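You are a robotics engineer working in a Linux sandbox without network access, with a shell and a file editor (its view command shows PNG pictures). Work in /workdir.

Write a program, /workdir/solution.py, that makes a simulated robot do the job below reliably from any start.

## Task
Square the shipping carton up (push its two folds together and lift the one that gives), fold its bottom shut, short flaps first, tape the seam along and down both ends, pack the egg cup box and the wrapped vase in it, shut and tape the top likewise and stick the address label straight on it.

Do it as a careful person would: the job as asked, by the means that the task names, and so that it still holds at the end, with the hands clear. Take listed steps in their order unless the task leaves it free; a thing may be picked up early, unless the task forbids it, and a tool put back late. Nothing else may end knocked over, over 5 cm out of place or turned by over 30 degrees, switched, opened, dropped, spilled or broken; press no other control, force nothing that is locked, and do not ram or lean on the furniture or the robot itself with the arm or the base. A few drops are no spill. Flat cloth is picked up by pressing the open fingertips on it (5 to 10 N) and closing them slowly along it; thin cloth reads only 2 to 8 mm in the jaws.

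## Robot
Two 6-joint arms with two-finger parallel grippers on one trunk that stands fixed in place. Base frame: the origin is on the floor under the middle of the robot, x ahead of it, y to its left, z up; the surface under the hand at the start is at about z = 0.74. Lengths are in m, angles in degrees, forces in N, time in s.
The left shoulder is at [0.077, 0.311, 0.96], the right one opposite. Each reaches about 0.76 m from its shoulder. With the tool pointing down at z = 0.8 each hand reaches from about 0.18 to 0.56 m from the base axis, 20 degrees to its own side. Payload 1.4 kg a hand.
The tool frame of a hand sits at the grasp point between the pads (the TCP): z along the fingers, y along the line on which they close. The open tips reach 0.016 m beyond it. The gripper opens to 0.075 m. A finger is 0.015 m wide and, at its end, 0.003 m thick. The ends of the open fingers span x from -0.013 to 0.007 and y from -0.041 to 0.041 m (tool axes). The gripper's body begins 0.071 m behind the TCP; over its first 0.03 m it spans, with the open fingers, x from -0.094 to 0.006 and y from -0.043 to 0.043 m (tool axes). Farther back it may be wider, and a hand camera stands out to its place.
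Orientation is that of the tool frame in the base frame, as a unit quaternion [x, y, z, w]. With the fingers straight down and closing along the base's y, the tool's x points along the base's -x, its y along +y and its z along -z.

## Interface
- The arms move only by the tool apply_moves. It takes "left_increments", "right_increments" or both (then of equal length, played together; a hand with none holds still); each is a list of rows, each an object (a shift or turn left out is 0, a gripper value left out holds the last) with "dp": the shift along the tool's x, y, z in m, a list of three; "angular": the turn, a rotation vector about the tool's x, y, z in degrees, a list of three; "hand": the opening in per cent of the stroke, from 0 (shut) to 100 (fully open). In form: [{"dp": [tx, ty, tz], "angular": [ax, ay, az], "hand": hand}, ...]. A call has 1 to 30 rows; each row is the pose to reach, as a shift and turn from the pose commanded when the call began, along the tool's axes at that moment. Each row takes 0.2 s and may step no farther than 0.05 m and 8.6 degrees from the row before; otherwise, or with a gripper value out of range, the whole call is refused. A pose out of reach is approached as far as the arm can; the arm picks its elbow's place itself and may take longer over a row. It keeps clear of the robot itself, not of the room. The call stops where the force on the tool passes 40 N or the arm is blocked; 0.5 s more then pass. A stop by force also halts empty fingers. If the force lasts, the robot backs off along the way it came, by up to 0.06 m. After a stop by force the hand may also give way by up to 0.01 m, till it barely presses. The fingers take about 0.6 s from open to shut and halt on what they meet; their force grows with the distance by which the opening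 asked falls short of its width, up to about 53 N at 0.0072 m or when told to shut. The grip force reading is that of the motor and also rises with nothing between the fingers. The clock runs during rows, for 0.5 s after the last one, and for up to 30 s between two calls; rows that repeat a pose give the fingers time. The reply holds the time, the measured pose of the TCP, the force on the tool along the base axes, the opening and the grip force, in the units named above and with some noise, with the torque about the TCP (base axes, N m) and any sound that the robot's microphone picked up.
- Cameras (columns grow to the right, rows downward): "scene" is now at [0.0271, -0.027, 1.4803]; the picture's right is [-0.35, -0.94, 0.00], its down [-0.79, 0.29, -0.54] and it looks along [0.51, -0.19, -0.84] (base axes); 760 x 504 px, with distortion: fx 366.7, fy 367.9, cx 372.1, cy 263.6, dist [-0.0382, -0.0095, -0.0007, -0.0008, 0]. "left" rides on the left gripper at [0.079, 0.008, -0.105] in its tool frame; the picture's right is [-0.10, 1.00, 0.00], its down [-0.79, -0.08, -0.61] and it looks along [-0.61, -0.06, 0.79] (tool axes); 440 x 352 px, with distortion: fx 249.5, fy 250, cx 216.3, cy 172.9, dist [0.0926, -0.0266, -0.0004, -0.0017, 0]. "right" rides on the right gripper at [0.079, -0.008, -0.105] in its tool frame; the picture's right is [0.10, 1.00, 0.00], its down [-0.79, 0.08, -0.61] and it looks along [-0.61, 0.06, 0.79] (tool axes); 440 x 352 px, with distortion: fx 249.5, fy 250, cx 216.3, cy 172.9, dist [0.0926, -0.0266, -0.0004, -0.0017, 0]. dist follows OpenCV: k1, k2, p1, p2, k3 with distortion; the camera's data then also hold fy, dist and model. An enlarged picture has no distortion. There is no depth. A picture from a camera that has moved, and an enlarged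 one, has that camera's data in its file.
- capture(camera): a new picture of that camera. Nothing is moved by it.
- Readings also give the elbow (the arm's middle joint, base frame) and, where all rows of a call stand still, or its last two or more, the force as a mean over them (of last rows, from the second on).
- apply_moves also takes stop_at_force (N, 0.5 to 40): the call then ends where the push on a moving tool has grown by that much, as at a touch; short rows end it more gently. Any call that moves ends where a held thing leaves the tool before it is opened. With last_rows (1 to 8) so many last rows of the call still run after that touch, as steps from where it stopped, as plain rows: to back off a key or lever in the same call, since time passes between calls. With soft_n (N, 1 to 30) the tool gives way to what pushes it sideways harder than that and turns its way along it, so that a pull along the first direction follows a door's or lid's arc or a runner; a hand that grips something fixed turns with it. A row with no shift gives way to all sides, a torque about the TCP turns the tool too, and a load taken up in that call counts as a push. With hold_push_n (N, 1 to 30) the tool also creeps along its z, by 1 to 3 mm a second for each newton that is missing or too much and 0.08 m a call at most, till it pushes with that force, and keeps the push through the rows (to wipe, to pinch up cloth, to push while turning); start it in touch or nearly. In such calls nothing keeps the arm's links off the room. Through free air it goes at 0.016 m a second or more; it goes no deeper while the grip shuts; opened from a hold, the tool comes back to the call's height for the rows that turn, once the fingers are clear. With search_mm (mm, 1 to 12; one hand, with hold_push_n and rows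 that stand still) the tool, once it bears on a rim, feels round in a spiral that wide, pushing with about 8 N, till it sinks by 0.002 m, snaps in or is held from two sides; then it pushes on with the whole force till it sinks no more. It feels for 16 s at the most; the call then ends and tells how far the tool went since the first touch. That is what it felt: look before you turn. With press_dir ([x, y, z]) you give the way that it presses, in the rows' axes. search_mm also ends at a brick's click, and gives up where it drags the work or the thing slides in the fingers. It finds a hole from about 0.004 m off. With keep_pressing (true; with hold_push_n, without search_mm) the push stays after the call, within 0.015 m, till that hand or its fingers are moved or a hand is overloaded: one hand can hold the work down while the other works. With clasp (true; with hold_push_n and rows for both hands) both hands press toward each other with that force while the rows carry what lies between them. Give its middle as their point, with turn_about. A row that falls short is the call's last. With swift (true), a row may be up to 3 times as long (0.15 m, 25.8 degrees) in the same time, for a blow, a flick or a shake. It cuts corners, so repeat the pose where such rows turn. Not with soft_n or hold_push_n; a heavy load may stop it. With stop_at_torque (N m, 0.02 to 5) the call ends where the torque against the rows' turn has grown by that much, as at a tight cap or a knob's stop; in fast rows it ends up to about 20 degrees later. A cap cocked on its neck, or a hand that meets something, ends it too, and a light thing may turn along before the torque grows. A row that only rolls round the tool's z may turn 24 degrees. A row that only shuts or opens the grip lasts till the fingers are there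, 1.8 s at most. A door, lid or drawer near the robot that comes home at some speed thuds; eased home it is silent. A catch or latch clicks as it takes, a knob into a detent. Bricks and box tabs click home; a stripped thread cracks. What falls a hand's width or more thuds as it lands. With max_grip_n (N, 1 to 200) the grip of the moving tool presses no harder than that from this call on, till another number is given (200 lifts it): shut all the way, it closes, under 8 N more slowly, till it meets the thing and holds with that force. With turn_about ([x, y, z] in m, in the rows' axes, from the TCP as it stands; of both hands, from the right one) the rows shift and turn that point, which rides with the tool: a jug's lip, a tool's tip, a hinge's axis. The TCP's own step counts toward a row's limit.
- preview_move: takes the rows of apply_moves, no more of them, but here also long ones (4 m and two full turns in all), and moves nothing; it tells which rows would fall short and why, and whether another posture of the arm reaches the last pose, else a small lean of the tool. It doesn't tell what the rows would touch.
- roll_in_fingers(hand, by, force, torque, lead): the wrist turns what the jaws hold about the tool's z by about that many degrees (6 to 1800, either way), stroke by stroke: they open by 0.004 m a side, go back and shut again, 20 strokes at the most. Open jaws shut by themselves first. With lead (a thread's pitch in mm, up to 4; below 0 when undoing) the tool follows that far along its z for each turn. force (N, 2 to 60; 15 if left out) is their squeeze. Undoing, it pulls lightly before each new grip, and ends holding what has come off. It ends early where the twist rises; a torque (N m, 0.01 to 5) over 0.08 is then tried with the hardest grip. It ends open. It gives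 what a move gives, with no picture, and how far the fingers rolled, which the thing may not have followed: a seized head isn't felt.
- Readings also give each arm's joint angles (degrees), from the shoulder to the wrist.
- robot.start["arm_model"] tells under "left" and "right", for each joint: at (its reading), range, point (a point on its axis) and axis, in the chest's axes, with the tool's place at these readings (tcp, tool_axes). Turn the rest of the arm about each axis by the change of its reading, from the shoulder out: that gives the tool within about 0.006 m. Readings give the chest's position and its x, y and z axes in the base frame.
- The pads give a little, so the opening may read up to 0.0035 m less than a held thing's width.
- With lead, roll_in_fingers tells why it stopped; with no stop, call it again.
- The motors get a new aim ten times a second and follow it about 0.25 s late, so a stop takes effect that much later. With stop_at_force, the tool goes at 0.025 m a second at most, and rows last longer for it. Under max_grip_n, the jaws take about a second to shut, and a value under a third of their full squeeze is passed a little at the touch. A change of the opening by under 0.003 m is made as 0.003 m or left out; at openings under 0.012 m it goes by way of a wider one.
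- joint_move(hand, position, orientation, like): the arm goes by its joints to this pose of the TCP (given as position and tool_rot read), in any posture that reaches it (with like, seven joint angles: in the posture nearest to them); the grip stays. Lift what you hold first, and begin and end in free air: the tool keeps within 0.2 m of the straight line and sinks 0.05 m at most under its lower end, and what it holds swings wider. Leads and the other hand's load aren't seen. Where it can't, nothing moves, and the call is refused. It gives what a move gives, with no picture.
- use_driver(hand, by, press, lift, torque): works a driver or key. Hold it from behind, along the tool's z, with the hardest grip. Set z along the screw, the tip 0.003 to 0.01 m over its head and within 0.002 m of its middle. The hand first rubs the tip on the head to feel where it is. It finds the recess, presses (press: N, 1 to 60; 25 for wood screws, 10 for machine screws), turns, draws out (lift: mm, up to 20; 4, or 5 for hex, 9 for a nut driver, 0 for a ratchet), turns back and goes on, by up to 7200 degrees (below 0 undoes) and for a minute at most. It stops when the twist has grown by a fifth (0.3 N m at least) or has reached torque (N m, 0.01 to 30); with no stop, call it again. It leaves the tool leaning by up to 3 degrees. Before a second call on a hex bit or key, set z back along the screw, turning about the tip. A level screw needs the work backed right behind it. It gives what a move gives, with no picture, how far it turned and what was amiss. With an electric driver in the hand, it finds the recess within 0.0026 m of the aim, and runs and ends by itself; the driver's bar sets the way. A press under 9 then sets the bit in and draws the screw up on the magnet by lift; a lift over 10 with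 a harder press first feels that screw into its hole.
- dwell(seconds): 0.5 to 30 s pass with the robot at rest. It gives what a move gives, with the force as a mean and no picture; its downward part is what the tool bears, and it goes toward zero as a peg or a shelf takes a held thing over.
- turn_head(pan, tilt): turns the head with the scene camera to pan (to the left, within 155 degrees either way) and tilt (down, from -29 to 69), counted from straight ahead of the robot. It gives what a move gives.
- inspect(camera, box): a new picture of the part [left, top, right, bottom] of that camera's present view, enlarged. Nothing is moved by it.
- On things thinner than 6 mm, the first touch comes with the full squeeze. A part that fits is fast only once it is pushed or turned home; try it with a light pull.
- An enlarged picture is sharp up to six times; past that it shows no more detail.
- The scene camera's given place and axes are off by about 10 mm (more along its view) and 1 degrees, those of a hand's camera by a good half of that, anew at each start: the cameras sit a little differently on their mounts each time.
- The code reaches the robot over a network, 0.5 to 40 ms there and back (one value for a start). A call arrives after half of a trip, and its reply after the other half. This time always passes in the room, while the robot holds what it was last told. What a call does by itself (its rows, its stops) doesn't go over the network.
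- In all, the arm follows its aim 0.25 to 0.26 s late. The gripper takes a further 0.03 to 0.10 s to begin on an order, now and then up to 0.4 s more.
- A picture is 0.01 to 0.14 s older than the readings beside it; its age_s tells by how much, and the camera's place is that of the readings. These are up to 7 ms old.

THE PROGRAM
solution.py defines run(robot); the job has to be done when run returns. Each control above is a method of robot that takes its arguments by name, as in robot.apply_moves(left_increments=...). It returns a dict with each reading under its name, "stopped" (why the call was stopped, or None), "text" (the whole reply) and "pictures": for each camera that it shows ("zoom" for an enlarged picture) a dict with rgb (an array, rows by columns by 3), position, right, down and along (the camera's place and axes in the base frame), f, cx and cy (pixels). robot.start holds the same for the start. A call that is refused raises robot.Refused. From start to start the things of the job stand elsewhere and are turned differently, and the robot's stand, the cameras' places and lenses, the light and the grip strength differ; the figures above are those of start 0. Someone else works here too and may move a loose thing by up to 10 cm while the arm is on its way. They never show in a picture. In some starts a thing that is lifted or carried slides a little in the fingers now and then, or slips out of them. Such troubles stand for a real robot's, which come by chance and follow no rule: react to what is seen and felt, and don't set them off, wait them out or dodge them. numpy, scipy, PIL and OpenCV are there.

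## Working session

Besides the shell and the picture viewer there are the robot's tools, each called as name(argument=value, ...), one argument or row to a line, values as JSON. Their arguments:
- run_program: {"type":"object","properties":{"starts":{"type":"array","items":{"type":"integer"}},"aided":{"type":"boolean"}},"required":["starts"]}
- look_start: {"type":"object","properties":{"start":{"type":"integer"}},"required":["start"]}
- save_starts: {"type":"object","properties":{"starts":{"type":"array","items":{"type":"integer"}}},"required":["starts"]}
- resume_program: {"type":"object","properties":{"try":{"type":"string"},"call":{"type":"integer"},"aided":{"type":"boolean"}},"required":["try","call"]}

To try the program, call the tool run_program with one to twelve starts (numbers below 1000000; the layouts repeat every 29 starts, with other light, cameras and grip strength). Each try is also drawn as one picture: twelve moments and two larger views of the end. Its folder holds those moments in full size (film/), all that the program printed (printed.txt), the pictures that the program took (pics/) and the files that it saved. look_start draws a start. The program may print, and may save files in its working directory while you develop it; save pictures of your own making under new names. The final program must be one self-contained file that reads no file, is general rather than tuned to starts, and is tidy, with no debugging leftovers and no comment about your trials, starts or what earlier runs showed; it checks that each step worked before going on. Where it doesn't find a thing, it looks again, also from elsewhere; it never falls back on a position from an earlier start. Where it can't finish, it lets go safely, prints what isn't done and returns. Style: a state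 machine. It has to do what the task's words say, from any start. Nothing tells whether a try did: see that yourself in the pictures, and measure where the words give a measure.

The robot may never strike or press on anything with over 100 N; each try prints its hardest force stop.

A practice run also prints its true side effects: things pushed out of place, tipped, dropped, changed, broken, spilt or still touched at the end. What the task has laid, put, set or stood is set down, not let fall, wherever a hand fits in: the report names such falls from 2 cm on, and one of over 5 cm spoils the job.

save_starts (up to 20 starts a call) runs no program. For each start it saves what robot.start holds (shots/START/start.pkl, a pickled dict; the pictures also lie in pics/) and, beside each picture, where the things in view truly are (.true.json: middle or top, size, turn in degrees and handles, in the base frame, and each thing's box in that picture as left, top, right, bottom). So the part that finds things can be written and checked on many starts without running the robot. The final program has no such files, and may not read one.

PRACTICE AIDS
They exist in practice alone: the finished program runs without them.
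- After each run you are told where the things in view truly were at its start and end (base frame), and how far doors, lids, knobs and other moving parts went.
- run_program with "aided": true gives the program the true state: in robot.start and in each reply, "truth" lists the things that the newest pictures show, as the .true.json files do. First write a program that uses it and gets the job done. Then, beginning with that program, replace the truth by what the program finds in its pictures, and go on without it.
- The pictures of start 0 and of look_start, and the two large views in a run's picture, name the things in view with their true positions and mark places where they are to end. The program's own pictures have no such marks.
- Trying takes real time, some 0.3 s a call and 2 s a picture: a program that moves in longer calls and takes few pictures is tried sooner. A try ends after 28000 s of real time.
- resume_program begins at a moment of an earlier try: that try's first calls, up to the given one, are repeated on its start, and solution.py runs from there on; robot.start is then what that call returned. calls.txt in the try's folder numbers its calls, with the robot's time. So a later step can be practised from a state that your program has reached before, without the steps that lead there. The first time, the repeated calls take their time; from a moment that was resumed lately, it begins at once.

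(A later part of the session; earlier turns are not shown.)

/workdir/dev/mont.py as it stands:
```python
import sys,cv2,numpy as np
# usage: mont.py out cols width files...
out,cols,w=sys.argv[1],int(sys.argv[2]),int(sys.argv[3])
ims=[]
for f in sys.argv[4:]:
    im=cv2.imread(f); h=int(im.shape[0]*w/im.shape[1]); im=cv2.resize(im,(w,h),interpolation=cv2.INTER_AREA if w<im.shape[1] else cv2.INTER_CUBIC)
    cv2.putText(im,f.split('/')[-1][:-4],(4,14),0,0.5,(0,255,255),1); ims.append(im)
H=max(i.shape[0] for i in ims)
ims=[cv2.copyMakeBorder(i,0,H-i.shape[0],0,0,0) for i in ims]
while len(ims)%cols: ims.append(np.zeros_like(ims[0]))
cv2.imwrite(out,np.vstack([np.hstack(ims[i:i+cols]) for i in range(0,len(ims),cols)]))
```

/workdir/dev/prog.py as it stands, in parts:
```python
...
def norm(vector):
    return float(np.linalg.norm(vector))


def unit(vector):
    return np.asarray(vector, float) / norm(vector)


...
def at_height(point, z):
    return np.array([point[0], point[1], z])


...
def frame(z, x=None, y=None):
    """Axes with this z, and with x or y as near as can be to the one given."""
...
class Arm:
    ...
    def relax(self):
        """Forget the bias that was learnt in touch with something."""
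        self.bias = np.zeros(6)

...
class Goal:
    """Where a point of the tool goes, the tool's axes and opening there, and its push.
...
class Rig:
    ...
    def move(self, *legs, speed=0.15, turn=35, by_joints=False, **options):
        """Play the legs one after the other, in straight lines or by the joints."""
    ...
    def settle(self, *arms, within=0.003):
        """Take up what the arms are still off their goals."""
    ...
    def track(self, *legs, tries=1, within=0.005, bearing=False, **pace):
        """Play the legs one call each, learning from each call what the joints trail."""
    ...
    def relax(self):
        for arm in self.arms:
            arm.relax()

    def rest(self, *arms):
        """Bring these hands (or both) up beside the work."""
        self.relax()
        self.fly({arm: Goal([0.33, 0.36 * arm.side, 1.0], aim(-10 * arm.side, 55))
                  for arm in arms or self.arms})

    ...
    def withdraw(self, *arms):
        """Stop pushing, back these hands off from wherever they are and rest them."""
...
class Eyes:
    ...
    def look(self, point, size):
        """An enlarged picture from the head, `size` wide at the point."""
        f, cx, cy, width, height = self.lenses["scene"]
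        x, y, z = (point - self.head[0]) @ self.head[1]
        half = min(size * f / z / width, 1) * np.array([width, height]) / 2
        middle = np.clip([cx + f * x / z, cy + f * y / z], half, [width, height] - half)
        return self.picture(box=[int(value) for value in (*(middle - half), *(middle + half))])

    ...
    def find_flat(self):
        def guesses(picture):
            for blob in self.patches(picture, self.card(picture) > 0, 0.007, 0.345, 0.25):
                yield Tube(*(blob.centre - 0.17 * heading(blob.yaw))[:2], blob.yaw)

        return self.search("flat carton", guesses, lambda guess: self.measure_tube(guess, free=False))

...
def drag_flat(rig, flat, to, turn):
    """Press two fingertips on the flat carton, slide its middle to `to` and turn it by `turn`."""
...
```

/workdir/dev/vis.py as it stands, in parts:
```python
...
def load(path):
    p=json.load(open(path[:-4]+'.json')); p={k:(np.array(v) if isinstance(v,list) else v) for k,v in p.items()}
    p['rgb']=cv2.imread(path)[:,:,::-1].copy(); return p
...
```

```bash
cd /workdir; cat > dev/x_pop.py <<'EOF'
left,right=rig.arms; rig.rest(); flat=eyes.find_flat()
ang=lambda: T['shipping carton left wall']['now']
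def trial(pl,wl,lean,wr,up=0.04,forces=(6,9,12,15,18,21)):
    global flat
    a0=ang()
    edge=np.array([0,0.003+wl/2,0.016]); er=np.array([0,0.003+wr/2,0.016])
    def stop(point,push=(0,0,0)): return Goal(point,frame(cos(pl)*flat.ex-sin(pl)*Z,x=-flat.ey),wl,push,edge)
    def pusher(point,push=(0,0,0)): return Goal(point,rot(flat.ey,lean)@aim(flat.yaw+90,85),wr,push,er)
    low,high=flat.at(-0.016,0,0.002),flat.at(0.356,0,0.002); rig.relax()
    rig.fly({left:stop(low+0.06*Z),right:pusher(high+0.06*Z)})
    rig.move({left:stop(low+0.025*Z),right:pusher(high+0.025*Z)}); rig.settle(left,right)
    rig.move({left:stop(low),right:pusher(high)},{left:stop(low,-8*Z),right:pusher(high,-5*Z)},speed=0.03)
    z0=right.at(er)[2]; zl=left.at(edge)[2]; low=at_height(flat.at((left.at(edge)-flat.point)@flat.ex),zl)
    rig.move({right:pusher(at_height(high,z0+0.005))},speed=0.03)
    C=at_height(low+0.343*flat.ex,z0+0.0015)
    rig.track({right:pusher(at_height(high,z0+0.0015))},{right:pusher(C)},speed=0.03)
    zh=right.at(er)[2]
    def both(f,up,down=0):
        d=unit(0.34*flat.ex+up*Z)
        return {left:stop(low,0.9*f*d*(1,1,0)-8*Z),right:pusher(C+up*Z,-f*d-down*Z)}
    rig.move(both(2,0)); C=at_height(right.at(er),z0)
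    rig.move(both(2,0,4),both(6,0,4)); z1=right.at(er)[2]; gap=norm(right.at(er)-left.at(edge))
    rig.move(both(6,up),speed=0.04); res=[]; z2=right.at(er)[2]
    for F in forces:
        rig.move(both(F,up)); eyes.look(flat.centre,0.5); res.append(f"{F}:{ang():.0f}")
        if ang()>12: break
    t=T['shipping carton']
    print(f'L{pl}/{wl*1000:.0f} R{lean}/{wr*1000:.0f} a0 {a0} zl {zl:.4f} z0 {z0:.4f} hov{(zh-z0)*1000:.1f} dn{(z1-z0)*1000:.1f} gap {gap:.4f} up {(z2-z0)*1000:.0f}/{(right.at(er)[2]-z0)*1000:.0f}',' '.join(res),'F',np.round(px.last['left_ft_force'][1]),np.round(px.last['right_ft_force'][1]))
    rig.move(both(4,up),both(3,0.002),both(0,0.002),speed=0.05)
    rig.move({left:stop(low-0.015*flat.ex+0.03*Z),right:pusher(C+0.015*flat.ex+0.01*Z)},{right:pusher(C+0.015*flat.ex+0.06*Z)})
    eyes.look(flat.centre,0.5)
    if ang()>2.5:
        a=ang(); rig.relax(); D=flat.at(0.12,0,0.008)
        rig.move({left:stop(low+0.06*Z)},{left:stop(D+0.05*Z)}); rig.move({left:stop(D)},{left:stop(D,-5*Z)},speed=0.04); rig.move({left:stop(D+0.06*Z)},{left:stop(low+0.06*Z)})
        print('   rest',a,end='')
    flat=eyes.find_flat()
    if flat.point[1]>0.30 or abs(flat.yaw+90)>6:
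        rig.rest(); drag_flat(rig,flat,np.array([0.41,0.09,TABLE]),-90-flat.yaw); flat=eyes.find_flat()
print('feeder',round(job.feeder_edge,3),flat.point.round(3),round(flat.yaw))
for c in CFG['trials']:
    try: trial(*c)
    except Trouble as e: print(c,e); rig.withdraw(left,right); flat=eyes.find_flat()
EOF
cat > dev/cfg.json <<'EOF'
{"snap":{},"script":"x_pop.py","trials":[[48,0,20,0.005],[48,0,20,0.003],[48,0,20,0.008],[38,0,20,0.005],[56,0,20,0.005],[48,0,26,0.003],[48,0,26,0]]}
EOF
ls runs/102_start0 runs/102_start15 | grep ck; grep -n "find_flat\|==" runs/102_start0/trace.txt | head -20;  grep -n "find_flat\|==" runs/102_start15/trace.txt | head -20
```

```text
ck039_CLEAR_47.1.state
ck063_CLEAR_72.7.state
ck081_OPEN_UP_97.2.state
ck121_OPEN_UP_150.8.state
ck145_OPEN_UP_178.1.state
ck169_OPEN_UP_210.1.state
ck039_CLEAR_46.9.state
ck062_CLEAR_72.1.state
ck079_CLEAR_93.7.state
ck101_OPEN_UP_121.4.state
ck145_OPEN_UP_177.6.state
ck170_OPEN_UP_207.7.state
ck207_OPEN_UP_251.7.state
1:== SURVEY 0
3:4 find_flat ([0.436, 0.077], -99) angle 2 err [2.0, -14.0] 0.6 lw=2 front [0.418, -0.008, 0.742] -100/0
16:32 find_flat ([0.432, 0.089], -100) angle 2 err [-4.0, -1.0] -0.5 lw=2 front [0.418, -0.008, 0.742] -100/0
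20:== CLEAR 39
41:== CLEAR 63
57:== OPEN_UP 81
59:84 find_flat ([0.433, 0.089], -101) angle 2 err [-4.0, -1.0] -0.5 lw=2 front [0.418, -0.008, 0.742] -100/0
73:99 find_flat ([0.425, 0.245], -92) angle 2 err [-2.0, 0.0] -0.2 lw=2 front [0.423, 0.145, 0.742] -92/0
94:== OPEN_UP 121
96:124 find_flat ([0.424, 0.259], -92) angle 2 err [-1.0, -0.0] 0.3 lw=2 front [0.422, 0.159, 0.742] -92/0
116:== OPEN_UP 145
118:148 find_flat ([0.424, 0.256], -92) angle 2 err [-1.0, 0.0] -0.5 lw=2 front [0.422, 0.156, 0.742] -91/0
138:== OPEN_UP 169
140:172 find_flat ([0.422, 0.272], -91) angle 2 err [-1.0, 0.0] 0.0 lw=2 front [0.421, 0.172, 0.742] -91/0
151:184 find_flat ([0.422, 0.26], -91) angle 2 err [-1.0, 1.0] -0.3 lw=2 front [0.42, 0.159, 0.742] -91/0
1:== SURVEY 0
3:4 find_flat ([0.431, 0.103], -102) angle 2 err [-10.0, 6.0] 0.9 lw=2 front [0.42, -0.001, 0.742] -103/0
16:32 find_flat ([0.439, 0.098], -103) angle 2 err [-3.0, 2.0] 0.3 lw=2 front [0.42, -0.001, 0.742] -103/0
20:== CLEAR 39
40:== CLEAR 62
55:== CLEAR 79
75:== OPEN_UP 101
77:104 find_flat ([0.439, 0.098], -103) angle 2 err [-3.0, 2.0] 0.3 lw=2 front [0.42, -0.001, 0.742] -103/0
91:119 find_flat ([0.415, 0.245], -90) angle 2 err [-2.0, 1.0] 0.4 lw=2 front [0.417, 0.144, 0.742] -90/0
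116:== OPEN_UP 145
118:148 find_flat ([0.41, 0.259], -90) angle 2 err [-1.0, 1.0] 0.2 lw=2 front [0.411, 0.158, 0.742] -90/0
139:== OPEN_UP 170
141:173 find_flat ([0.403, 0.278], -89) angle 2 err [-1.0, 2.0] 0.4 lw=2 front [0.406, 0.176, 0.742] -89/0
152:185 find_flat ([0.413, 0.259], -90) angle 2 err [-2.0, 2.0] 0.1 lw=2 front [0.415, 0.157, 0.742] -90/0
173:== OPEN_UP 207
175:210 find_flat ([0.412, 0.272], -90) angle 2 err [-1.0, 2.0] 0.9 lw=2 front [0.413, 0.17, 0.742] -91/0
185:221 find_flat ([0.411, 0.257], -89) angle 2 err [-1.0, 2.0] 0.6 lw=2 front [0.413, 0.155, 0.742] -90/0
```

resume_program(
  try="102_start0",
  call=121,
  aided=true,
)

```text
start 0: the program ran to its end; ended at 170 s after 26 calls; force stops 0; side effects: pot carton back is still touched; pot carton is still touched; picture: runs/103_start0/film.png
truly, at the start (base frame, m): shipping carton middle [0.418, -0.008, 0.742], turned -100.0 degrees; egg cup box middle [0.435, 0.176, 0.763], turned -57.0 degrees; shipping carton inside top [0.372, 0.001, 0.813], turned -100.0 degrees; wrapped vase middle [0.605, 0.137, 0.762], turned 7.0 degrees; address label middle [0.317, -0.351, 0.815], turned -76.0 degrees; shipping carton back bottom flap middle [0.305, -0.129, 0.751], turned to 0.0 degrees (shut 90.0, open 0.0); shipping carton back wall middle [0.393, -0.146, 0.751], turned to 178.0 degrees (shut 90.0, open 0.0); shipping carton front bottom flap middle [0.331, 0.008, 0.742], turned to 0.0 degrees (shut 90.0, open 0.0); shipping carton left bottom flap middle [0.34, 0.037, 0.748], turned to 0.0 degrees (shut 90.0, open 0.0); shipping carton back top flap middle [0.48, -0.162, 0.751], turned to 0.0 degrees (shut 90.0, open 0.0); label feeder middle [0.342, -0.344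, 0.777], turned -76.0 degrees; shipping carton left wall middle [0.424, 0.022, 0.748], turned to 2.0 degrees (shut 90.0, open 0.0); shipping carton front top flap middle [0.506, -0.024, 0.742], turned to 0.0 degrees (shut 90.0, open 0.0); shipping carton left top flap middle [0.507, 0.006, 0.748], turned to 0.0 degrees (shut 90.0, open 0.0); red tape gun middle [0.593, -0.413, 0.769], turned 114.0 degrees
truly, at the end (base frame, m): shipping carton middle [0.421, 0.176, 0.756], turned -89.0 degrees; egg cup box middle [0.313, 0.583, 0.763], turned 41.0 degrees; shipping carton inside top [0.373, 0.181, 0.828], turned -89.0 degrees; wrapped vase middle [0.415, 0.487, 0.762], turned 41.0 degrees; address label middle [0.317, -0.351, 0.815], turned -76.0 degrees; shipping carton right wall middle [0.423, 0.007, 0.771], turned to 2.0 degrees (shut 90.0, open 0.0); shipping carton left wall middle [0.42, 0.207, 0.76], turned to 2.0 degrees (shut 90.0, open 0.0); shipping carton back wall middle [0.423, 0.038, 0.775], turned to 178.0 degrees (shut 90.0, open 0.0); shipping carton right top flap middle [0.508, 0.008, 0.771], turned to 0.0 degrees (shut 90.0, open 0.0); shipping carton left top flap middle [0.505, 0.208, 0.76], turned to 0.0 degrees (shut 90.0, open 0.0); shipping carton right bottom flap middle [0.338, 0.006, 0.771], turned to 0.0 degrees (shut 90.0, open 0.0); shipping carton left bottom flap middle [0.335, 0.206, 0.76], turned to 0.0 degrees (shut 90.0, open 0.0); shipping carton back top flap middle [0.512, 0.039, 0.775], turned to 0.0 degrees (shut 90.0, open 0.0); shipping carton front top flap middle [0.509, 0.178, 0.756], turned to 0.1 degrees (shut 90.0, open 0.0); shipping carton back bottom flap middle [0.334, 0.036, 0.776], turned to 0.0 degrees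 (shut 90.0, open 0.0); shipping carton front bottom flap middle [0.332, 0.175, 0.756], turned to 0.3 degrees (shut 90.0, open 0.0)
truly, parts that move: shipping carton back bottom flap turns from 90 (shut) to 0 (open) degrees: 0 at the start, 0 to 0 on the way, 0 at the end; shipping carton back wall turns from 90 (shut) to 0 (open) degrees: 178 at the start, 178 to 178 on the way, 178 at the end; shipping carton front bottom flap turns from 90 (shut) to 0 (open) degrees: 0 at the start, 0 to 0.3 on the way, 0.3 at the end; shipping carton left bottom flap turns from 90 (shut) to 0 (open) degrees: 0 at the start, 0 to 0 on the way, 0 at the end; shipping carton back top flap turns from 90 (shut) to 0 (open) degrees: 0 at the start, 0 to 0 on the way, 0 at the end; shipping carton left wall turns from 90 (shut) to 0 (open) degrees: 2 at the start, 2 to 2 on the way, 2 at the end; shipping carton front top flap turns from 90 (shut) to 0 (open) degrees: 0 at the start, 0 to 0.1 on the way, 0.1 at the end; shipping carton left top flap turns from 90 (shut) to 0 (open) degrees: 0 at the start, 0 to 0 on the way, 0 at the end
resumed 102_start0/ck121_OPEN_UP_150.8.state
feeder -0.274 [0.424 0.259 0.74 ] -92
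Traceback (most recent call last):
  File "/workdir/dev/exp.py", line 67, in run
    try: exec(open('/workdir/dev/'+CFG['script']).read(),env)
         ~~~~^^^^^^^^^^^^^^^^^^^^^^^^^^^^^^^^^^^^^^^^^^^^^^^^
  File "<string>", line 41, in <module>
  File "<string>", line 28, in trial
KeyError: 'left_ft_force'
```

resume_program(
  try="102_start15",
  call=145,
  aided=true,
)

```text
start 15: the program ran to its end; ended at 196 s after 26 calls; force stops 0; side effects: pot carton is still touched; pot carton right is still touched; picture: runs/104_start15/film.png
truly, at the start (base frame, m): shipping carton middle [0.42, -0.001, 0.742], turned -103.0 degrees; egg cup box middle [0.478, 0.163, 0.763], turned -175.0 degrees; shipping carton inside top [0.374, 0.01, 0.813], turned -103.0 degrees; wrapped vase middle [0.602, 0.184, 0.762], turned 80.0 degrees; address label middle [0.362, -0.315, 0.815], turned -98.0 degrees; shipping carton back bottom flap middle [0.302, -0.117, 0.751], turned to 0.0 degrees (shut 90.0, open 0.0); shipping carton back wall middle [0.388, -0.137, 0.751], turned to 178.0 degrees (shut 90.0, open 0.0); shipping carton front bottom flap middle [0.334, 0.02, 0.742], turned to 0.0 degrees (shut 90.0, open 0.0); shipping carton left bottom flap middle [0.344, 0.048, 0.748], turned to 0.0 degrees (shut 90.0, open 0.0); shipping carton back top flap middle [0.475, -0.157, 0.751], turned to 0.0 degrees (shut 90.0, open 0.0); shipping carton left wall middle [0.427, 0.029, 0.748], turned to 2.0 degrees (shut 90.0, open 0.0); label feeder middle [0.388, -0.319, 0.777], turned -98.0 degrees; shipping carton front top flap middle [0.507, -0.021, 0.742], turned to 0.0 degrees (shut 90.0, open 0.0); shipping carton left top flap middle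 [0.51, 0.01, 0.748], turned to 0.0 degrees (shut 90.0, open 0.0); red tape gun middle [0.562, -0.418, 0.769], turned 102.0 degrees
truly, at the end (base frame, m): shipping carton middle [0.411, 0.173, 0.751], turned -90.0 degrees; egg cup box middle [0.312, 0.575, 0.763], turned -139.0 degrees; shipping carton inside top [0.364, 0.18, 0.823], turned -90.0 degrees; wrapped vase middle [0.418, 0.484, 0.762], turned 41.0 degrees; address label middle [0.362, -0.315, 0.815], turned -98.0 degrees; shipping carton left wall middle [0.411, 0.204, 0.755], turned to 2.0 degrees (shut 90.0, open 0.0); shipping carton right wall middle [0.412, 0.004, 0.77], turned to 2.0 degrees (shut 90.0, open 0.0); shipping carton back wall middle [0.412, 0.035, 0.773], turned to 178.0 degrees (shut 90.0, open 0.0); shipping carton right top flap middle [0.497, 0.005, 0.77], turned to 0.1 degrees (shut 90.0, open 0.0); shipping carton left top flap middle [0.496, 0.205, 0.755], turned to -0.1 degrees (shut 90.0, open 0.0); shipping carton left bottom flap middle [0.326, 0.204, 0.754], turned to 0.1 degrees (shut 90.0, open 0.0); shipping carton right bottom flap middle [0.327, 0.004, 0.769], turned to 0.2 degrees (shut 90.0, open 0.0); shipping carton back top flap middle [0.501, 0.036, 0.773], turned to 0.0 degrees (shut 90.0, open 0.0); shipping carton front top flap middle [0.5, 0.174, 0.752], turned to 0.5 degrees (shut 90.0, open 0.0); shipping carton front bottom flap middle [0.322, 0.173, 0.751], turned to 0.1 degrees (shut 90.0, open 0.0); shipping carton back bottom flap middle [0.323, 0.034, 0.773], turned to 0.2 degrees (shut 90.0, open 0.0)
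truly, parts that move: shipping carton back bottom flap turns from 90 (shut) to 0 (open) degrees: 0 at the start, 0 to 0.2 on the way, 0.2 at the end; shipping carton back wall turns from 90 (shut) to 0 (open) degrees: 178 at the start, 178 to 178 on the way, 178 at the end; shipping carton front bottom flap turns from 90 (shut) to 0 (open) degrees: 0 at the start, 0 to 0.1 on the way, 0.1 at the end; shipping carton left bottom flap turns from 90 (shut) to 0 (open) degrees: 0 at the start, 0 to 0.1 on the way, 0.1 at the end; shipping carton back top flap turns from 90 (shut) to 0 (open) degrees: 0 at the start, 0 to 0 on the way, 0 at the end; shipping carton left wall turns from 90 (shut) to 0 (open) degrees: 2 at the start, 2 to 2 on the way, 2 at the end; shipping carton front top flap turns from 90 (shut) to 0 (open) degrees: 0 at the start, 0 to 0.5 on the way, 0.5 at the end; shipping carton left top flap turns from 90 (shut) to 0 (open) degrees: 0 at the start, -0.1 to 0 on the way, -0.1 at the end
resumed 102_start15/ck145_OPEN_UP_177.6.state
feeder -0.25 [0.41  0.259 0.74 ] -90
Traceback (most recent call last):
  File "/workdir/dev/exp.py", line 67, in run
    try: exec(open('/workdir/dev/'+CFG['script']).read(),env)
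         ~~~~^^^^^^^^^^^^^^^^^^^^^^^^^^^^^^^^^^^^^^^^^^^^^^^^
  File "<string>", line 41, in <module>
  File "<string>", line 28, in trial
KeyError: 'left_ft_force'
```

```bash
cd /workdir; cat runs/103_start0/trace.txt; cat runs/104_start15/trace.txt; ls runs/103_start0/pics | tail; cat dev/harness.py; cat dev/pics.py
```

```text
122 <module>:1 | l [0.33,0.361,1.003] d[0,1,3] r1 F[0,1,1] w0.0 | r [0.328,-0.359,1.003] d[-2,1,3] r1 F[1,-1,0] w0.0
124 find_flat ([0.424, 0.259], -92) angle 2 err [-1.0, -0.0] 0.4 lw=2 front [0.422, 0.159, 0.742] -92/0
125 trial:10 | l [0.42,0.276,0.798] d[-4,1,-4] r1 F[-2,0,1] w0.0 | r [0.409,-0.098,0.799] d[-5,-1,-3] r1 F[-1,-1,0] w6.0
126 trial:11 | l [0.423,0.275,0.767] d[-2,0,0] r0 F[-1,0,2] w0.0 | r [0.407,-0.098,0.763] d[-7,-1,-4] r1 F[-1,0,0] w6.0
127 trial:11 | r [0.416,-0.106,0.781] d[4,2,1] r1 F[-1,0,1] w6.0
128 trial:11 | r [0.414,-0.107,0.781] d[2,1,1] r0 F[0,-1,1] w6.0
129 trial:12 | l [0.424,0.276,0.741] d[0,2,-1] r0 F[0,1,9] w0.0 | r [0.414,-0.099,0.743] d[0,-2,1] r1 F[0,0,8] w5.7
130 trial:14 | r [0.413,-0.097,0.744] d[-1,0,-4] r0 F[1,0,0] w6.0
131 trial:16 | r [0.411,-0.098,0.744] d[-4,-1,-1] r1 F[2,1,-1] w6.0
132 trial:16 | r [0.426,-0.066,0.753] d[11,1,8] r3 F[-3,-2,1] w6.0
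133 trial:21 | l [0.424,0.276,0.741] d[0,-1,0] r0 F[-1,2,12] w0.0 | r [0.425,-0.059,0.754] d[10,8,10] r3 F[-2,-2,0] w6.0
134 trial:22 | l [0.424,0.275,0.742] d[-1,-2,1] r1 F[-1,5,10] w0.0 | r [0.429,-0.053,0.749] d[4,5,6] r2 F[-3,-5,3] w6.2
135 trial:23 | l [0.424,0.274,0.742] d[-1,-2,1] r1 F[-2,5,10] w0.0 | r [0.43,-0.051,0.785] d[5,8,3] r2 F[0,-4,-1] w6.4
136 trial:25 | l [0.424,0.274,0.742] d[-1,-2,1] r1 F[-2,5,9] w0.0 | r [0.43,-0.051,0.786] d[5,8,3] r2 F[1,-4,-2] w6.4
138 trial:25 | l [0.424,0.274,0.742] d[-1,-3,1] r1 F[-1,9,10] w0.0 | r [0.431,-0.05,0.787] d[5,9,4] r2 F[-1,-7,-1] w6.7
140 trial:25 | l [0.424,0.273,0.743] d[-1,-3,2] r1 F[0,11,10] w0.0 | r [0.43,-0.049,0.788] d[5,10,5] r2 F[0,-9,0] w6.9
142 trial:25 | l [0.423,0.272,0.743] d[-2,-4,2] r1 F[0,12,9] w0.0 | r [0.429,-0.048,0.788] d[4,11,5] r2 F[-2,-13,0] w7.0
144 trial:25 | l [0.423,0.272,0.743] d[-2,-5,2] r1 F[0,16,10] w0.0 | r [0.429,-0.047,0.788] d[4,12,6] r2 F[1,-15,0] w7.1
146 trial:25 | l [0.423,0.271,0.744] d[-2,-6,2] r1 F[-1,17,10] w0.0 | r [0.429,-0.046,0.789] d[3,13,6] r2 F[2,-17,1] w7.6
146 <module>:1 | l [0.33,0.358,1.002] d[0,-2,2] r0 F[1,-1,2] w0.0 | r [0.329,-0.357,1.0] d[-1,3,0] r1 F[2,0,1] w0.0
148 find_flat ([0.41, 0.259], -90) angle 2 err [-1.0, 1.0] 0.2 lw=2 front [0.411, 0.158, 0.742] -90/0
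149 trial:10 | l [0.403,0.274,0.797] d[-6,-1,-5] r1 F[-1,-1,0] w0.0 | r [0.404,-0.093,0.802] d[-7,4,0] r1 F[-2,0,0] w6.0
150 trial:11 | l [0.405,0.273,0.765] d[-4,-2,-2] r1 F[-1,0,1] w0.0 | r [0.404,-0.09,0.768] d[-6,6,1] r1 F[0,0,2] w6.0
151 trial:11 | l [0.409,0.282,0.778] d[0,-1,-3] r0 F[0,0,0] w0.0 | r [0.413,-0.103,0.783] d[3,4,3] r2 F[-2,0,1] w6.0
152 trial:11 | l [0.409,0.283,0.782] d[0,0,1] r0 F[0,0,0] w0.0 | r [0.408,-0.108,0.781] d[-1,0,1] r1 F[-2,0,1] w6.0
153 trial:12 | l [0.412,0.28,0.738] d[3,4,-4] r2 F[-1,0,8] w0.0 | r [0.408,-0.099,0.741] d[-3,-2,-1] r1 F[0,0,7] w5.8
154 trial:14 | r [0.408,-0.098,0.744] d[-2,-2,-2] r1 F[0,1,0] w5.9
155 trial:16 | r [0.411,-0.097,0.744] d[1,0,1] r0 F[1,1,0] w6.0
156 trial:16 | r [0.416,-0.072,0.743] d[6,-9,1] r2 F[-2,-3,3] w6.1
157 trial:21 | l [0.412,0.28,0.738] d[3,0,0] r1 F[-1,0,8] w0.0 | r [0.417,-0.068,0.744] d[6,-4,1] r1 F[-2,-3,3] w6.0
158 trial:22 | l [0.412,0.278,0.738] d[2,-1,0] r1 F[-2,4,7] w0.0 | r [0.417,-0.065,0.743] d[0,3,2] r0 F[-2,-5,6] w6.2
159 trial:23 | l [0.412,0.278,0.738] d[3,-1,0] r1 F[-1,3,8] w0.0 | r [0.42,-0.063,0.777] d[3,5,-4] r1 F[-1,-2,0] w5.8
160 trial:25 | l [0.412,0.278,0.738] d[3,-1,0] r1 F[0,4,8] w0.0 | r [0.42,-0.063,0.777] d[3,5,-4] r1 F[0,-4,-1] w5.8
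162 trial:25 | l [0.412,0.277,0.738] d[2,-2,0] r1 F[0,6,8] w0.0 | r [0.419,-0.062,0.777] d[3,6,-4] r1 F[0,-5,-1] w5.6
164 trial:25 | l [0.411,0.276,0.738] d[2,-3,1] r1 F[-2,8,7] w0.0 | r [0.42,-0.06,0.778] d[3,7,-3] r2 F[1,-7,-1] w5.4
166 trial:25 | l [0.411,0.275,0.739] d[2,-4,1] r1 F[0,11,7] w0.0 | r [0.42,-0.059,0.778] d[3,9,-3] r2 F[0,-10,-1] w5.2
168 trial:25 | l [0.411,0.275,0.739] d[1,-5,1] r1 F[-1,13,8] w0.0 | r [0.42,-0.058,0.779] d[3,10,-2] r2 F[-1,-13,-1] w5.0
170 trial:25 | l [0.41,0.274,0.739] d[1,-6,1] r1 F[-1,15,8] w0.0 | r [0.42,-0.057,0.779] d[4,11,-2] r2 F[0,-15,0] w4.8
164_zoom.json
164_zoom.png
166_zoom.json
166_zoom.png
168_zoom.json
168_zoom.png
170_zoom.json
170_zoom.png
172_zoom.json
172_zoom.png
import re, pickle, json, numpy as np, cv2, os, glob
np.set_printoptions(precision=3,suppress=True,linewidth=170)
class Proxy:
    "counts calls, keeps the newest truth, records replies"
    def __init__(s,robot,n=0):
        s.r=robot; s.n=n; s.truth={}; s.start=robot.start; s.Refused=robot.Refused; s.replay=getattr(robot,'replay',0) is True
        s.log=open('log.state','wb') if not s.replay else None; s.seen=set(); s.texts=open('texts.txt','w',buffering=1) if not s.replay else None; s.take('start',robot.start)
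    def take(s,name,r):
        for t in r.get('truth') or []: s.truth[t['name']]=t
        for line in r.get('text','').splitlines():
            if 'heard' in line and line.replace('rip','').strip(' ,')[-1]!=':': print('  ~',s.n,line[:120])
        if name in('apply_moves','joint_move') and not s.replay:
            for line in r.get('text','').splitlines():
                key=re.sub(r'[-0-9.,\[\] ]+','#',line)
                if key not in s.seen: s.seen.add(key); print(s.n,line[:300],file=s.texts)
        if s.log:
            k={a:b for a,b in r.items() if a not in('text','arm_model')}
            k['pictures']={c:dict(p,rgb=p['rgb'][::40,::40].copy(),shape=p['rgb'].shape) for c,p in (r.get('pictures') or {}).items()}
            pickle.dump((name,s.n,k),s.log); s.log.flush()
        s.last=r; return r
    def __getattr__(s,name):
        def f(**k):
            s.n+=1
            return s.take(name,getattr(s.r,name)(**k))
        return f
def replies(folder):
    f=open(folder+'/log.state','rb'); out=[]; files=sorted(glob.glob(folder+'/pics/*_zoom.png'),key=lambda n:int(os.path.basename(n).split('_')[0]))
    while True:
        try: name,n,r=pickle.load(f)
        except EOFError: return out
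        for c,p in r['pictures'].items():
            if c=='zoom' and name!='start':
                while files:
                    fn=files.pop(0); im=cv2.imread(fn)[:,:,::-1]
                    if im.shape==p['shape'] and np.abs(im[::40,::40].astype(int)-p['rgb']).mean()<1: p['rgb']=np.ascontiguousarray(im); p['file']=fn; break
                else: return out
            else: p['rgb']=np.zeros(p['shape'],np.uint8)
        out.append((name,n,r))
class Replay:
    replay=True; Refused=KeyError
    def __init__(s,folder): s.all=replies(folder); s.start=s.last=s.all.pop(0)[2]
    def __getattr__(s,name):
        def f(**k):
            if name!='inspect' and s.all[0][0]=='inspect': return dict(s.last,stopped=None)
            while s.all[0][0]!=name: s.last=s.all.pop(0)[2]
            r=s.all.pop(0)[2]
            if name!='inspect': s.last=r
            return r
        return f
"pics.py run cols width callnumbers... : montage of the pictures taken at those calls"
import sys,subprocess,os; sys.path.insert(0,'/workdir/dev')
from harness import *
m={n:r['pictures']['zoom']['file'] for name,n,r in replies('/workdir/runs/'+sys.argv[1]) if name=='inspect'}
fs=[m[int(k)] for k in sys.argv[4:]]
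if os.path.exists('/workdir/tmp/c.png'): os.remove('/workdir/tmp/c.png')
subprocess.run(['python3','/workdir/dev/mont.py','/workdir/tmp/c.png',sys.argv[2],sys.argv[3],*fs])
```

```bash
cd /workdir; cat > dev/x_pop.py <<'EOF'
left,right=rig.arms; rig.rest(); flat=eyes.find_flat()
ang=lambda: T['shipping carton left wall']['now']
def trial(pl,pr,up=0.04,wl=0,wr=0,forces=(8,12,16,20,24,28)):
    global flat
    a0=ang()
    el=np.array([0,-0.003-wl/2,0.016]); er=np.array([0,0.003+wr/2,0.016])
    def stop(point,push=(0,0,0)): return Goal(point,frame(cos(pl)*flat.ex-sin(pl)*Z,x=-flat.ey),wl,push,el)
    def pusher(point,push=(0,0,0)): return Goal(point,frame(-cos(pr)*flat.ex-sin(pr)*Z,x=-flat.ey),wr,push,er)
    low,high=flat.at(-0.01,0,0.004),flat.at(0.35,0,0.004); rig.relax()
    rig.fly({left:stop(low+0.06*Z),right:pusher(high+0.06*Z)})
    rig.move({left:stop(low+0.025*Z),right:pusher(high+0.025*Z)}); rig.settle(left,right)
    rig.move({left:stop(low),right:pusher(high)},{left:stop(low,-8*Z),right:pusher(high,-5*Z)},speed=0.03)
    z0=right.at(er)[2]; zl=left.at(el)[2]; low=at_height(flat.at((left.at(el)-flat.point)@flat.ex),zl)
    C=at_height(low+0.336*flat.ex,z0)
    rig.move({right:pusher(at_height(high,z0),-1.5*Z)},{right:pusher(C,-1.5*Z-flat.ex)},speed=0.03)
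    zh=right.at(er)[2]
    def both(f,up,down=0):
        d=unit(0.34*flat.ex+up*Z)
        return {left:stop(low,f*d*(1,1,0)-8*Z),right:pusher(C+up*Z,-f*d-down*Z)}
    rig.move(both(3,0,4),both(7,0,4)); z1=right.at(er)[2]; gap=norm(right.at(er)-left.at(el))
    rig.move(both(7,0.002),both(7,up),speed=0.04); res=[]; z2=right.at(er)[2]
    for F in forces:
        rig.move(both(F,up)); f=px.last['left_ft_force'][1],px.last['right_ft_force'][1]; eyes.look(flat.centre,0.5); res.append(f"{F}:{ang():.0f}")
        if ang()>12: break
    print(f'L{pl}/{wl*1000:.0f} R{pr}/{wr*1000:.0f} a0 {a0} zl {zl:.4f} z0 {z0:.4f} hov{(zh-z0)*1000:.1f} dn{(z1-z0)*1000:.1f} gap {gap:.4f} up {(z2-z0)*1000:.0f}/{(right.at(er)[2]-z0)*1000:.0f}',' '.join(res),'F',np.round(f))
    rig.move(both(4,up),both(3,0.004),both(0,0.004),speed=0.05)
    rig.move({left:stop(low-0.015*flat.ex+0.03*Z),right:pusher(C+0.015*flat.ex+0.01*Z)},{right:pusher(C+0.015*flat.ex+0.06*Z)})
    eyes.look(flat.centre,0.5)
    if ang()>2.5:
        a=ang(); rig.relax(); D=flat.at(0.12,0,0.012)
        rig.move({left:stop(low+0.06*Z)},{left:stop(D+0.05*Z)}); rig.move({left:stop(D)},{left:stop(D,-5*Z)},speed=0.04); rig.move({left:stop(D+0.06*Z)},{left:stop(low+0.06*Z)})
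        print('   rest',a,end='')
    flat=eyes.find_flat()
    if flat.point[1]>0.30 or abs(flat.yaw+90)>6:
        rig.rest(); drag_flat(rig,flat,np.array([0.41,0.09,TABLE]),-90-flat.yaw); flat=eyes.find_flat()
print('feeder',round(job.feeder_edge,3),flat.point.round(3),round(flat.yaw))
for c in CFG['trials']:
    try: trial(*c)
    except Trouble as e: print(c,e); rig.withdraw(left,right); flat=eyes.find_flat()
px.turn_head(pan=150,tilt=-20); px.capture(camera='scene')
EOF
cat > dev/cfg.json <<'EOF'
{"snap":{},"script":"x_pop.py","trials":[[45,45],[52,52],[36,45],[45,36],[36,36],[45,45,0.07]]}
EOF
python3 - <<'EOF'
import json,glob
f=sorted(glob.glob('/workdir/shots/0/**/*scene*.true.json',recursive=True)+glob.glob('/workdir/start0/pics/*scene*true*'))
print(f)
d=json.load(open(f[0]))
for t in (d if isinstance(d,list) else d.get('things',d)):
    if 'wall' in t['name'] or t['name']=='shipping carton' or 'front top' in t['name']: print({k:v for k,v in t.items() if k!='box'})
EOF
```

```text
['/workdir/shots/0/pics/000_scene.true.json']
{'name': 'shipping carton', 'centre': [0.418, -0.008, 0.742], 'size': [0.2, 0.106, 0.004], 'yaw': -100.0, 'tilt': 0, 'foot_top_z': [0.74, 0.743]}
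{'name': 'shipping carton back wall', 'centre': [0.393, -0.146, 0.751], 'moves': 'turns', 'axis': [-0.98, 0.18, 0.0], 'pivot': [0.375, -0.244, 0.749], 'now': 178.0, 'shut_open': [90.0, 0.0]}
{'name': 'shipping carton left wall', 'centre': [0.424, 0.022, 0.748], 'moves': 'turns', 'axis': [-0.98, 0.18, 0.0], 'pivot': [0.411, -0.047, 0.749], 'now': 2.0, 'shut_open': [90.0, 0.0]}
{'name': 'shipping carton front top flap', 'centre': [0.506, -0.024, 0.742], 'handles': [[0.532, -0.029, 0.742]], 'moves': 'turns', 'axis': [-0.18, -0.98, 0.0], 'pivot': [0.471, -0.018, 0.742], 'now': 0.0, 'shut_open': [90.0, 0.0]}
```

resume_program(
  try="102_start0",
  call=121,
  aided=true,
)

```text
start 0: the program ran to its end; ended at 303 s after 143 calls; force stops 4, the hardest at 40 N; side effects: none; picture: runs/105_start0/film.png
truly, at the start (base frame, m): shipping carton middle [0.418, -0.008, 0.742], turned -100.0 degrees; egg cup box middle [0.435, 0.176, 0.763], turned -57.0 degrees; shipping carton inside top [0.372, 0.001, 0.813], turned -100.0 degrees; wrapped vase middle [0.605, 0.137, 0.762], turned 7.0 degrees; address label middle [0.317, -0.351, 0.815], turned -76.0 degrees; shipping carton back bottom flap middle [0.305, -0.129, 0.751], turned to 0.0 degrees (shut 90.0, open 0.0); shipping carton back wall middle [0.393, -0.146, 0.751], turned to 178.0 degrees (shut 90.0, open 0.0); shipping carton front bottom flap middle [0.331, 0.008, 0.742], turned to 0.0 degrees (shut 90.0, open 0.0); shipping carton left bottom flap middle [0.34, 0.037, 0.748], turned to 0.0 degrees (shut 90.0, open 0.0); shipping carton back top flap middle [0.48, -0.162, 0.751], turned to 0.0 degrees (shut 90.0, open 0.0); label feeder middle [0.342, -0.344, 0.777], turned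 -76.0 degrees; shipping carton left wall middle [0.424, 0.022, 0.748], turned to 2.0 degrees (shut 90.0, open 0.0); shipping carton front top flap middle [0.506, -0.024, 0.742], turned to 0.0 degrees (shut 90.0, open 0.0); shipping carton left top flap middle [0.507, 0.006, 0.748], turned to 0.0 degrees (shut 90.0, open 0.0); red tape gun middle [0.593, -0.413, 0.769], turned 114.0 degrees
truly, at the end (base frame, m): shipping carton middle [0.405, 0.185, 0.742], turned -92.0 degrees; shipping carton inside top [0.358, 0.186, 0.813], turned -92.0 degrees; wrapped vase middle [0.415, 0.487, 0.762], turned 41.0 degrees; label feeder middle [0.342, -0.344, 0.777], turned -76.0 degrees; shipping carton left bottom flap middle [0.321, 0.218, 0.748], turned to 0.1 degrees (shut 90.0, open 0.0); shipping carton left wall middle [0.406, 0.215, 0.748], turned to 2.0 degrees (shut 90.0, open 0.0); shipping carton front bottom flap middle [0.316, 0.188, 0.742], turned to 0.2 degrees (shut 90.0, open 0.0); shipping carton left top flap middle [0.491, 0.211, 0.748], turned to 0.1 degrees (shut 90.0, open 0.0); red tape gun middle [0.593, -0.413, 0.769], turned 114.0 degrees; shipping carton front top flap middle [0.494, 0.181, 0.742], turned to -0.0 degrees (shut 90.0, open 0.0); shipping carton back bottom flap middle [0.311, 0.048, 0.75], turned to 0.3 degrees (shut 90.0, open 0.0); shipping carton back wall middle [0.399, 0.045, 0.751], turned to 178.0 degrees (shut 90.0, open 0.0); shipping carton right wall middle [0.398, 0.014, 0.744], turned to 2.0 degrees (shut 90.0, open 0.0); shipping carton back top flap middle [0.488, 0.041, 0.75], turned to 0.3 degrees (shut 90.0, open 0.0)
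truly, parts that move: shipping carton back bottom flap turns from 90 (shut) to 0 (open) degrees: 0 at the start, 0 to 0.3 on the way, 0.3 at the end; shipping carton back wall turns from 90 (shut) to 0 (open) degrees: 178 at the start, 177.9 to 178 on the way, 178 at the end; shipping carton front bottom flap turns from 90 (shut) to 0 (open) degrees: 0 at the start, 0 to 0.3 on the way, 0.2 at the end; shipping carton left bottom flap turns from 90 (shut) to 0 (open) degrees: 0 at the start, 0 to 0.1 on the way, 0.1 at the end; shipping carton back top flap turns from 90 (shut) to 0 (open) degrees: 0 at the start, 0 to 0.3 on the way, 0.3 at the end; shipping carton left wall turns from 90 (shut) to 0 (open) degrees: 2 at the start, 2 to 2.1 on the way, 2 at the end; shipping carton front top flap turns from 90 (shut) to 0 (open) degrees: 0 at the start, 0 to 0.1 on the way, -0 at the end; shipping carton left top flap turns from 90 (shut) to 0 (open) degrees: 0 at the start, 0 to 0.1 on the way, 0.1 at the end
resumed 102_start0/ck121_OPEN_UP_150.8.state
feeder -0.274 [0.424 0.259 0.74 ] -92
[45, 45] the move was stopped: stopped in row 2 (right hand): the force on the tool passed its limit at 40 N (the readings are from after the stop); the commanded pose is now the measured one
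L52/0 R52/0 a0 2.0 zl 0.7449 z0 0.7426 hov1.9 dn1.0 gap 0.3338 up 38/42 8:2 12:2 16:2 20:2 24:2 28:2 F [ 26. -25.]
L36/0 R45/0 a0 2.0 zl 0.7452 z0 0.7431 hov0.6 dn1.1 gap 0.3348 up 35/38 8:2 12:2 16:2 20:2 24:2 28:2 F [ 24. -24.]
[45, 36] the move was stopped: stopped in row 2 (right hand): the force on the tool passed its limit at 40 N (the readings are from after the stop); the commanded pose is now the measured one
[36, 36] the move was stopped: stopped in row 1 (left hand): the force on the tool passed its limit at 40 N (the readings are from after the stop); the commanded pose is now the measured one
[45, 45, 0.07] the move was stopped: stopped in row 2 (right hand): the force on the tool passed its limit at 40 N (the readings are from after the stop); the commanded pose is now the measured one
```

```bash
cd /workdir; cat runs/096_start22/printed.txt | tail -12; sed -n 1,34p runs/096_start22/trace.txt | cut -c1-170; echo; sed -n 3,32p runs/105_start0/trace.txt | cut -c1-170
```

```text
L50 w3 z0 0.7521 gap 0.3395 up 65 [(35.0, 318.2, 21)] 0.415
L43 w3 z0 0.7520 gap 0.3397 up 59 [(27.7, 325.9, 20)] 0.411
L35 w0 z0 0.7519 gap 0.3364 up 73 [(36.0, 315.5, 22)] 0.415
(43, 0) the right hand is held off its way
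    r=f(self,*a,**k)
  File "/workdir/dev/prog.py", line 872, in find_flat
    return self.search("flat carton", guesses, lambda guess: self.measure_tube(guess, free=False))
           ~~~~~~~~~~~^^^^^^^^^^^^^^^^^^^^^^^^^^^^^^^^^^^^^^^^^^^^^^^^^^^^^^^^^^^^^^^^^^^^^^^^^^^^
  File "/workdir/dev/prog.py", line 815, in search
    raise Trouble(f"the {name} is not to be seen")
prog.Trouble: the flat carton is not to be seen

174 find_flat ([0.396, 0.262], -88) angle 2 err [-0.0, -0.0] 0.4 lw=2 front [0.4, 0.162, 0.742] -88/0
175 trial:8 | l [0.394,0.28,0.764] d[-1,2,-1] r1 F[-2,-1,0] w0.0 | r [0.406,-0.095,0.775] d[-5,-1,-2] r1 F[-2,0,0] w0.0
176 trial:8 | r [0.413,-0.099,0.784] d[4,2,1] r1 F[-2,1,-1] w0.0
177 trial:8 | r [0.413,-0.099,0.785] d[3,2,1] r1 F[1,0,1] w0.0
178 trial:8 | r [0.41,-0.102,0.783] d[0,-1,0] r0 F[0,1,0] w0.0
179 trial:9 | l [0.397,0.281,0.739] d[2,3,-1] r1 F[-2,1,8] w0.0 | r [0.41,-0.095,0.752] d[0,-1,0] r1 F[0,0,4] w0.0
180 trial:11 | r [0.409,-0.095,0.753] d[-1,-1,-5] r1 F[1,1,-1] w0.0
181 trial:13 | r [0.408,-0.094,0.754] d[-3,-1,0] r1 F[1,1,-1] w0.0
182 trial:13 | r [0.413,-0.064,0.76] d[3,0,6] r1 F[-2,-1,1] w0.0
183 trial:17 | l [0.397,0.28,0.74] d[2,-3,0] r1 F[-1,2,8] w0.0 | r [0.412,-0.058,0.761] d[3,6,7] r1 F[-2,-5,1] w0.0
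184 trial:18 | l [0.397,0.279,0.74] d[2,-3,0] r1 F[-1,2,7] w0.0 | r [0.413,-0.054,0.802] d[0,4,1] r1 F[1,-4,-2] w0.0
185 trial:20 | l [0.396,0.276,0.741] d[1,-7,1] r1 F[-1,16,8] w0.0 | r [0.411,-0.044,0.808] d[-1,14,6] r2 F[-1,-16,2] w0.0
187 trial:23 | l [0.396,0.282,0.739] d[1,0,-1] r1 F[-1,-2,6] w0.0 | r [0.413,-0.059,0.766] d[0,-1,4] r1 F[0,-1,1] w0.0
188 trial:24 | l [0.395,0.295,0.77] d[1,0,0] r0 F[-1,0,0] w0.0 | r [0.417,-0.077,0.795] d[4,1,4] r1 F[0,0,0] w0.0
190 find_flat ([0.393, 0.277], -87) angle 2 err [-0.0, 0.0] 1.2 lw=4 front [0.399, 0.177, 0.742] -88/0
191 trial:8 | l [0.391,0.295,0.763] d[-2,2,-2] r1 F[-1,0,1] w0.0 | r [0.413,-0.077,0.777] d[0,1,0] r0 F[0,0,0] w0.0
192 trial:9 | l [0.393,0.295,0.739] d[1,2,-1] r1 F[-2,-2,8] w0.0 | r [0.412,-0.078,0.752] d[-1,0,0] r0 F[0,-1,5] w0.0
193 trial:11 | r [0.411,-0.078,0.753] d[-2,0,-5] r0 F[1,0,-2] w0.0
194 trial:13 | r [0.411,-0.079,0.754] d[-2,-1,0] r0 F[1,2,-1] w0.0
195 trial:13 | r [0.413,-0.051,0.758] d[1,-2,4] r1 F[-2,-1,1] w0.0
196 trial:17 | l [0.393,0.292,0.74] d[1,-5,0] r1 F[-1,1,7] w0.0 | r [0.414,-0.045,0.76] d[3,5,6] r1 F[-3,-4,0] w0.0
197 trial:18 | l [0.393,0.292,0.74] d[0,-5,0] r1 F[-1,2,7] w0.0 | r [0.415,-0.04,0.8] d[1,4,0] r1 F[1,-5,-1] w0.0
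198 trial:20 | l [0.392,0.289,0.741] d[-1,-8,1] r2 F[-2,15,8] w0.0 | r [0.414,-0.029,0.808] d[0,15,7] r2 F[1,-16,3] w0.0
200 trial:23 | l [0.392,0.295,0.739] d[0,-2,-1] r1 F[-1,0,7] w0.0 | r [0.414,-0.045,0.764] d[0,-1,4] r1 F[0,-1,0] w0.0
201 trial:24 | l [0.392,0.31,0.771] d[1,0,1] r0 F[-1,-1,-1] w0.0 | r [0.419,-0.064,0.793] d[4,1,2] r1 F[0,0,-1] w0.0
203 find_flat ([0.389, 0.29], -86) angle 2 err [1.0, 1.0] 1.4 lw=6 front [0.396, 0.19, 0.742] -87/0
204 trial:27 | l [0.329,0.359,1.005] d[-1,-1,5] r1 F[0,0,1] w0.0 | r [0.332,-0.359,1.005] d[2,1,5] r1 F[2,0,1] w0.0
205 drag_flat:1228 | l [0.396,0.207,0.81] d[-3,1,-1] r1 F[0,0,1] w0.0 | r [0.4,0.035,0.807] d[-5,-1,-4] r1 F[-2,-1,1] w0.0
206 drag_flat:1229 | l [0.39,0.209,0.767] d[-9,3,-4] r2 F[0,0,1] w0.0 | r [0.398,0.033,0.767] d[-7,-3,-4] r2 F[-1,-1,0] w0.0
207 drag_flat:1230 | l [0.395,0.208,0.786] d[3,0,0] r1 F[0,-1,0] w0.0 | r [0.399,0.033,0.783] d[-1,2,-2] r0 F[0,0,0] w0.0
208 drag_flat:1230 | l [0.394,0.208,0.785] d[2,0,0] r1 F[0,0,0] w0.0
209 drag_flat:1231 | l [0.398,0.205,0.753] d[-1,-1,2] r0 F[-1,0,12] w0.0 | r [0.407,0.039,0.755] d[2,3,4] r1 F[-1,-1,12] w0.0
210 drag_flat:1233 | l [0.409,0.185,0.754] d[3,5,3] r1 F[-3,4,10] w0.0 | r [0.412,0.019,0.756] d[6,8,5] r2 F[0,4,7] w0.0
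211 drag_flat:1233 | l [0.421,0.154,0.754] d[7,-1,3] r2 F[-3,4,9] w0.0 | r [0.413,-0.012,0.756] d[6,3,5] r1 F[0,3,7] w0.0

125 trial:10 | l [0.42,0.271,0.799] d[-4,2,-5] r1 F[-2,0,0] w0.0 | r [0.408,-0.095,0.798] d[-6,-4,-6] r1 F[-1,0,0] w0.0
126 trial:11 | l [0.426,0.27,0.768] d[2,1,-1] r1 F[-2,0,2] w0.0 | r [0.411,-0.092,0.766] d[-4,-1,-3] r0 F[-1,0,0] w0.0
127 trial:11 | r [0.416,-0.104,0.78] d[2,1,2] r0 F[-2,0,0] w0.0
128 trial:12 | l [0.425,0.27,0.745] d[1,2,1] r1 F[0,1,9] w0.0 | r [0.415,-0.091,0.742] d[1,0,-2] r1 F[-3,0,5] w0.0
129 trial:15 | r [0.419,-0.075,0.743] d[4,-9,1] r1 F[-3,-5,6] w0.0
130 trial:20 | l [0.426,0.272,0.748] d[0,0,0] r0 F[0,1,1] w0.0 | r [0.422,-0.064,0.747] d[0,0,0] r0 F[-1,0,2] w0.0
131 <module>:39 | l [0.426,0.286,0.757] d[0,0,0] r0 F[1,2,2] w0.0
132 <module>:39 | r [0.422,-0.078,0.756] d[0,0,0] r0 F[0,0,0] w0.0
133 <module>:39 | l [0.426,0.304,0.784] d[0,-3,-4] r0 F[0,0,-1] w0.0
134 <module>:39 | r [0.417,-0.099,0.778] d[-4,0,-9] r1 F[0,-1,-2] w0.0
135 <module>:39 | l [0.426,0.317,0.877] d[0,-5,-5] r1 F[0,0,-1] w0.0
136 <module>:39 | r [0.42,-0.112,0.875] d[-1,2,-6] r1 F[0,1,-1] w0.0
137 <module>:39 | r [0.419,-0.123,0.971] d[-1,4,-4] r1 F[0,0,0] w0.0
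138 <module>:39 | l [0.328,0.356,1.0] d[-2,-4,0] r1 F[0,-1,2] w0.0 | r [0.328,-0.355,1.003] d[-2,5,3] r0 F[1,0,2] w0.0
140 find_flat ([0.423, 0.276], -91) angle 2 err [-1.0, 1.0] 0.4 lw=2 front [0.423, 0.175, 0.742] -91/0
141 trial:10 | l [0.419,0.285,0.797] d[-4,-1,-7] r1 F[-2,0,0] w0.0 | r [0.412,-0.075,0.793] d[-7,-1,-11] r2 F[-2,0,0] w0.0
142 trial:11 | l [0.419,0.282,0.767] d[-4,-3,-2] r1 F[0,0,0] w0.0 | r [0.412,-0.073,0.763] d[-7,1,-6] r1 F[0,0,0] w0.0
143 trial:11 | l [0.424,0.296,0.776] d[1,-2,-4] r0 F[2,0,0] w0.0 | r [0.417,-0.086,0.775] d[-1,1,-4] r0 F[-1,0,0] w0.0
144 trial:11 | l [0.42,0.297,0.777] d[-3,-1,-2] r1 F[0,0,-1] w0.0 | r [0.417,-0.087,0.776] d[-2,0,-3] r0 F[-1,0,-1] w0.0
145 trial:11 | l [0.422,0.298,0.78] d[-1,0,1] r1 F[0,1,-2] w0.0 | r [0.419,-0.087,0.78] d[0,0,0] r0 F[0,0,-2] w0.0
146 trial:12 | l [0.428,0.288,0.745] d[5,3,1] r2 F[-2,-1,8] w0.0 | r [0.423,-0.077,0.743] d[4,-2,-1] r1 F[1,0,5] w0.0
147 trial:15 | r [0.422,-0.05,0.744] d[2,-3,2] r0 F[-2,-1,1] w0.0
148 trial:20 | l [0.427,0.286,0.746] d[4,-3,2] r1 F[-1,3,7] w0.0 | r [0.421,-0.048,0.744] d[2,0,1] r0 F[-2,-7,3] w0.0
149 trial:21 | l [0.427,0.286,0.746] d[4,-3,2] r1 F[-1,6,8] w0.0 | r [0.421,-0.045,0.781] d[2,2,-2] r0 F[-1,-5,-1] w0.0
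150 trial:23 | l [0.427,0.286,0.746] d[4,-3,2] r1 F[0,7,8] w0.0 | r [0.421,-0.045,0.781] d[2,3,-1] r0 F[1,-7,0] w0.0
152 trial:23 | l [0.426,0.284,0.747] d[3,-4,2] r1 F[-1,9,8] w0.0 | r [0.42,-0.044,0.782] d[1,3,0] r0 F[1,-10,-1] w0.0
154 trial:23 | l [0.426,0.283,0.747] d[3,-5,2] r1 F[-1,12,8] w0.0 | r [0.42,-0.043,0.783] d[1,4,1] r1 F[0,-14,0] w0.0
156 trial:23 | l [0.426,0.282,0.747] d[3,-6,2] r0 F[-1,16,8] w0.0 | r [0.419,-0.042,0.783] d[0,5,1] r1 F[-2,-17,0] w0.0
158 trial:23 | l [0.426,0.281,0.748] d[3,-7,3] r1 F[0,21,8] w0.0 | r [0.419,-0.041,0.784] d[-1,6,1] r1 F[-1,-21,1] w0.0
160 trial:23 | l [0.426,0.28,0.748] d[3,-8,3] r1 F[0,26,8] w0.0 | r [0.418,-0.04,0.785] d[-1,7,2] r1 F[-1,-25,1] w0.0
```

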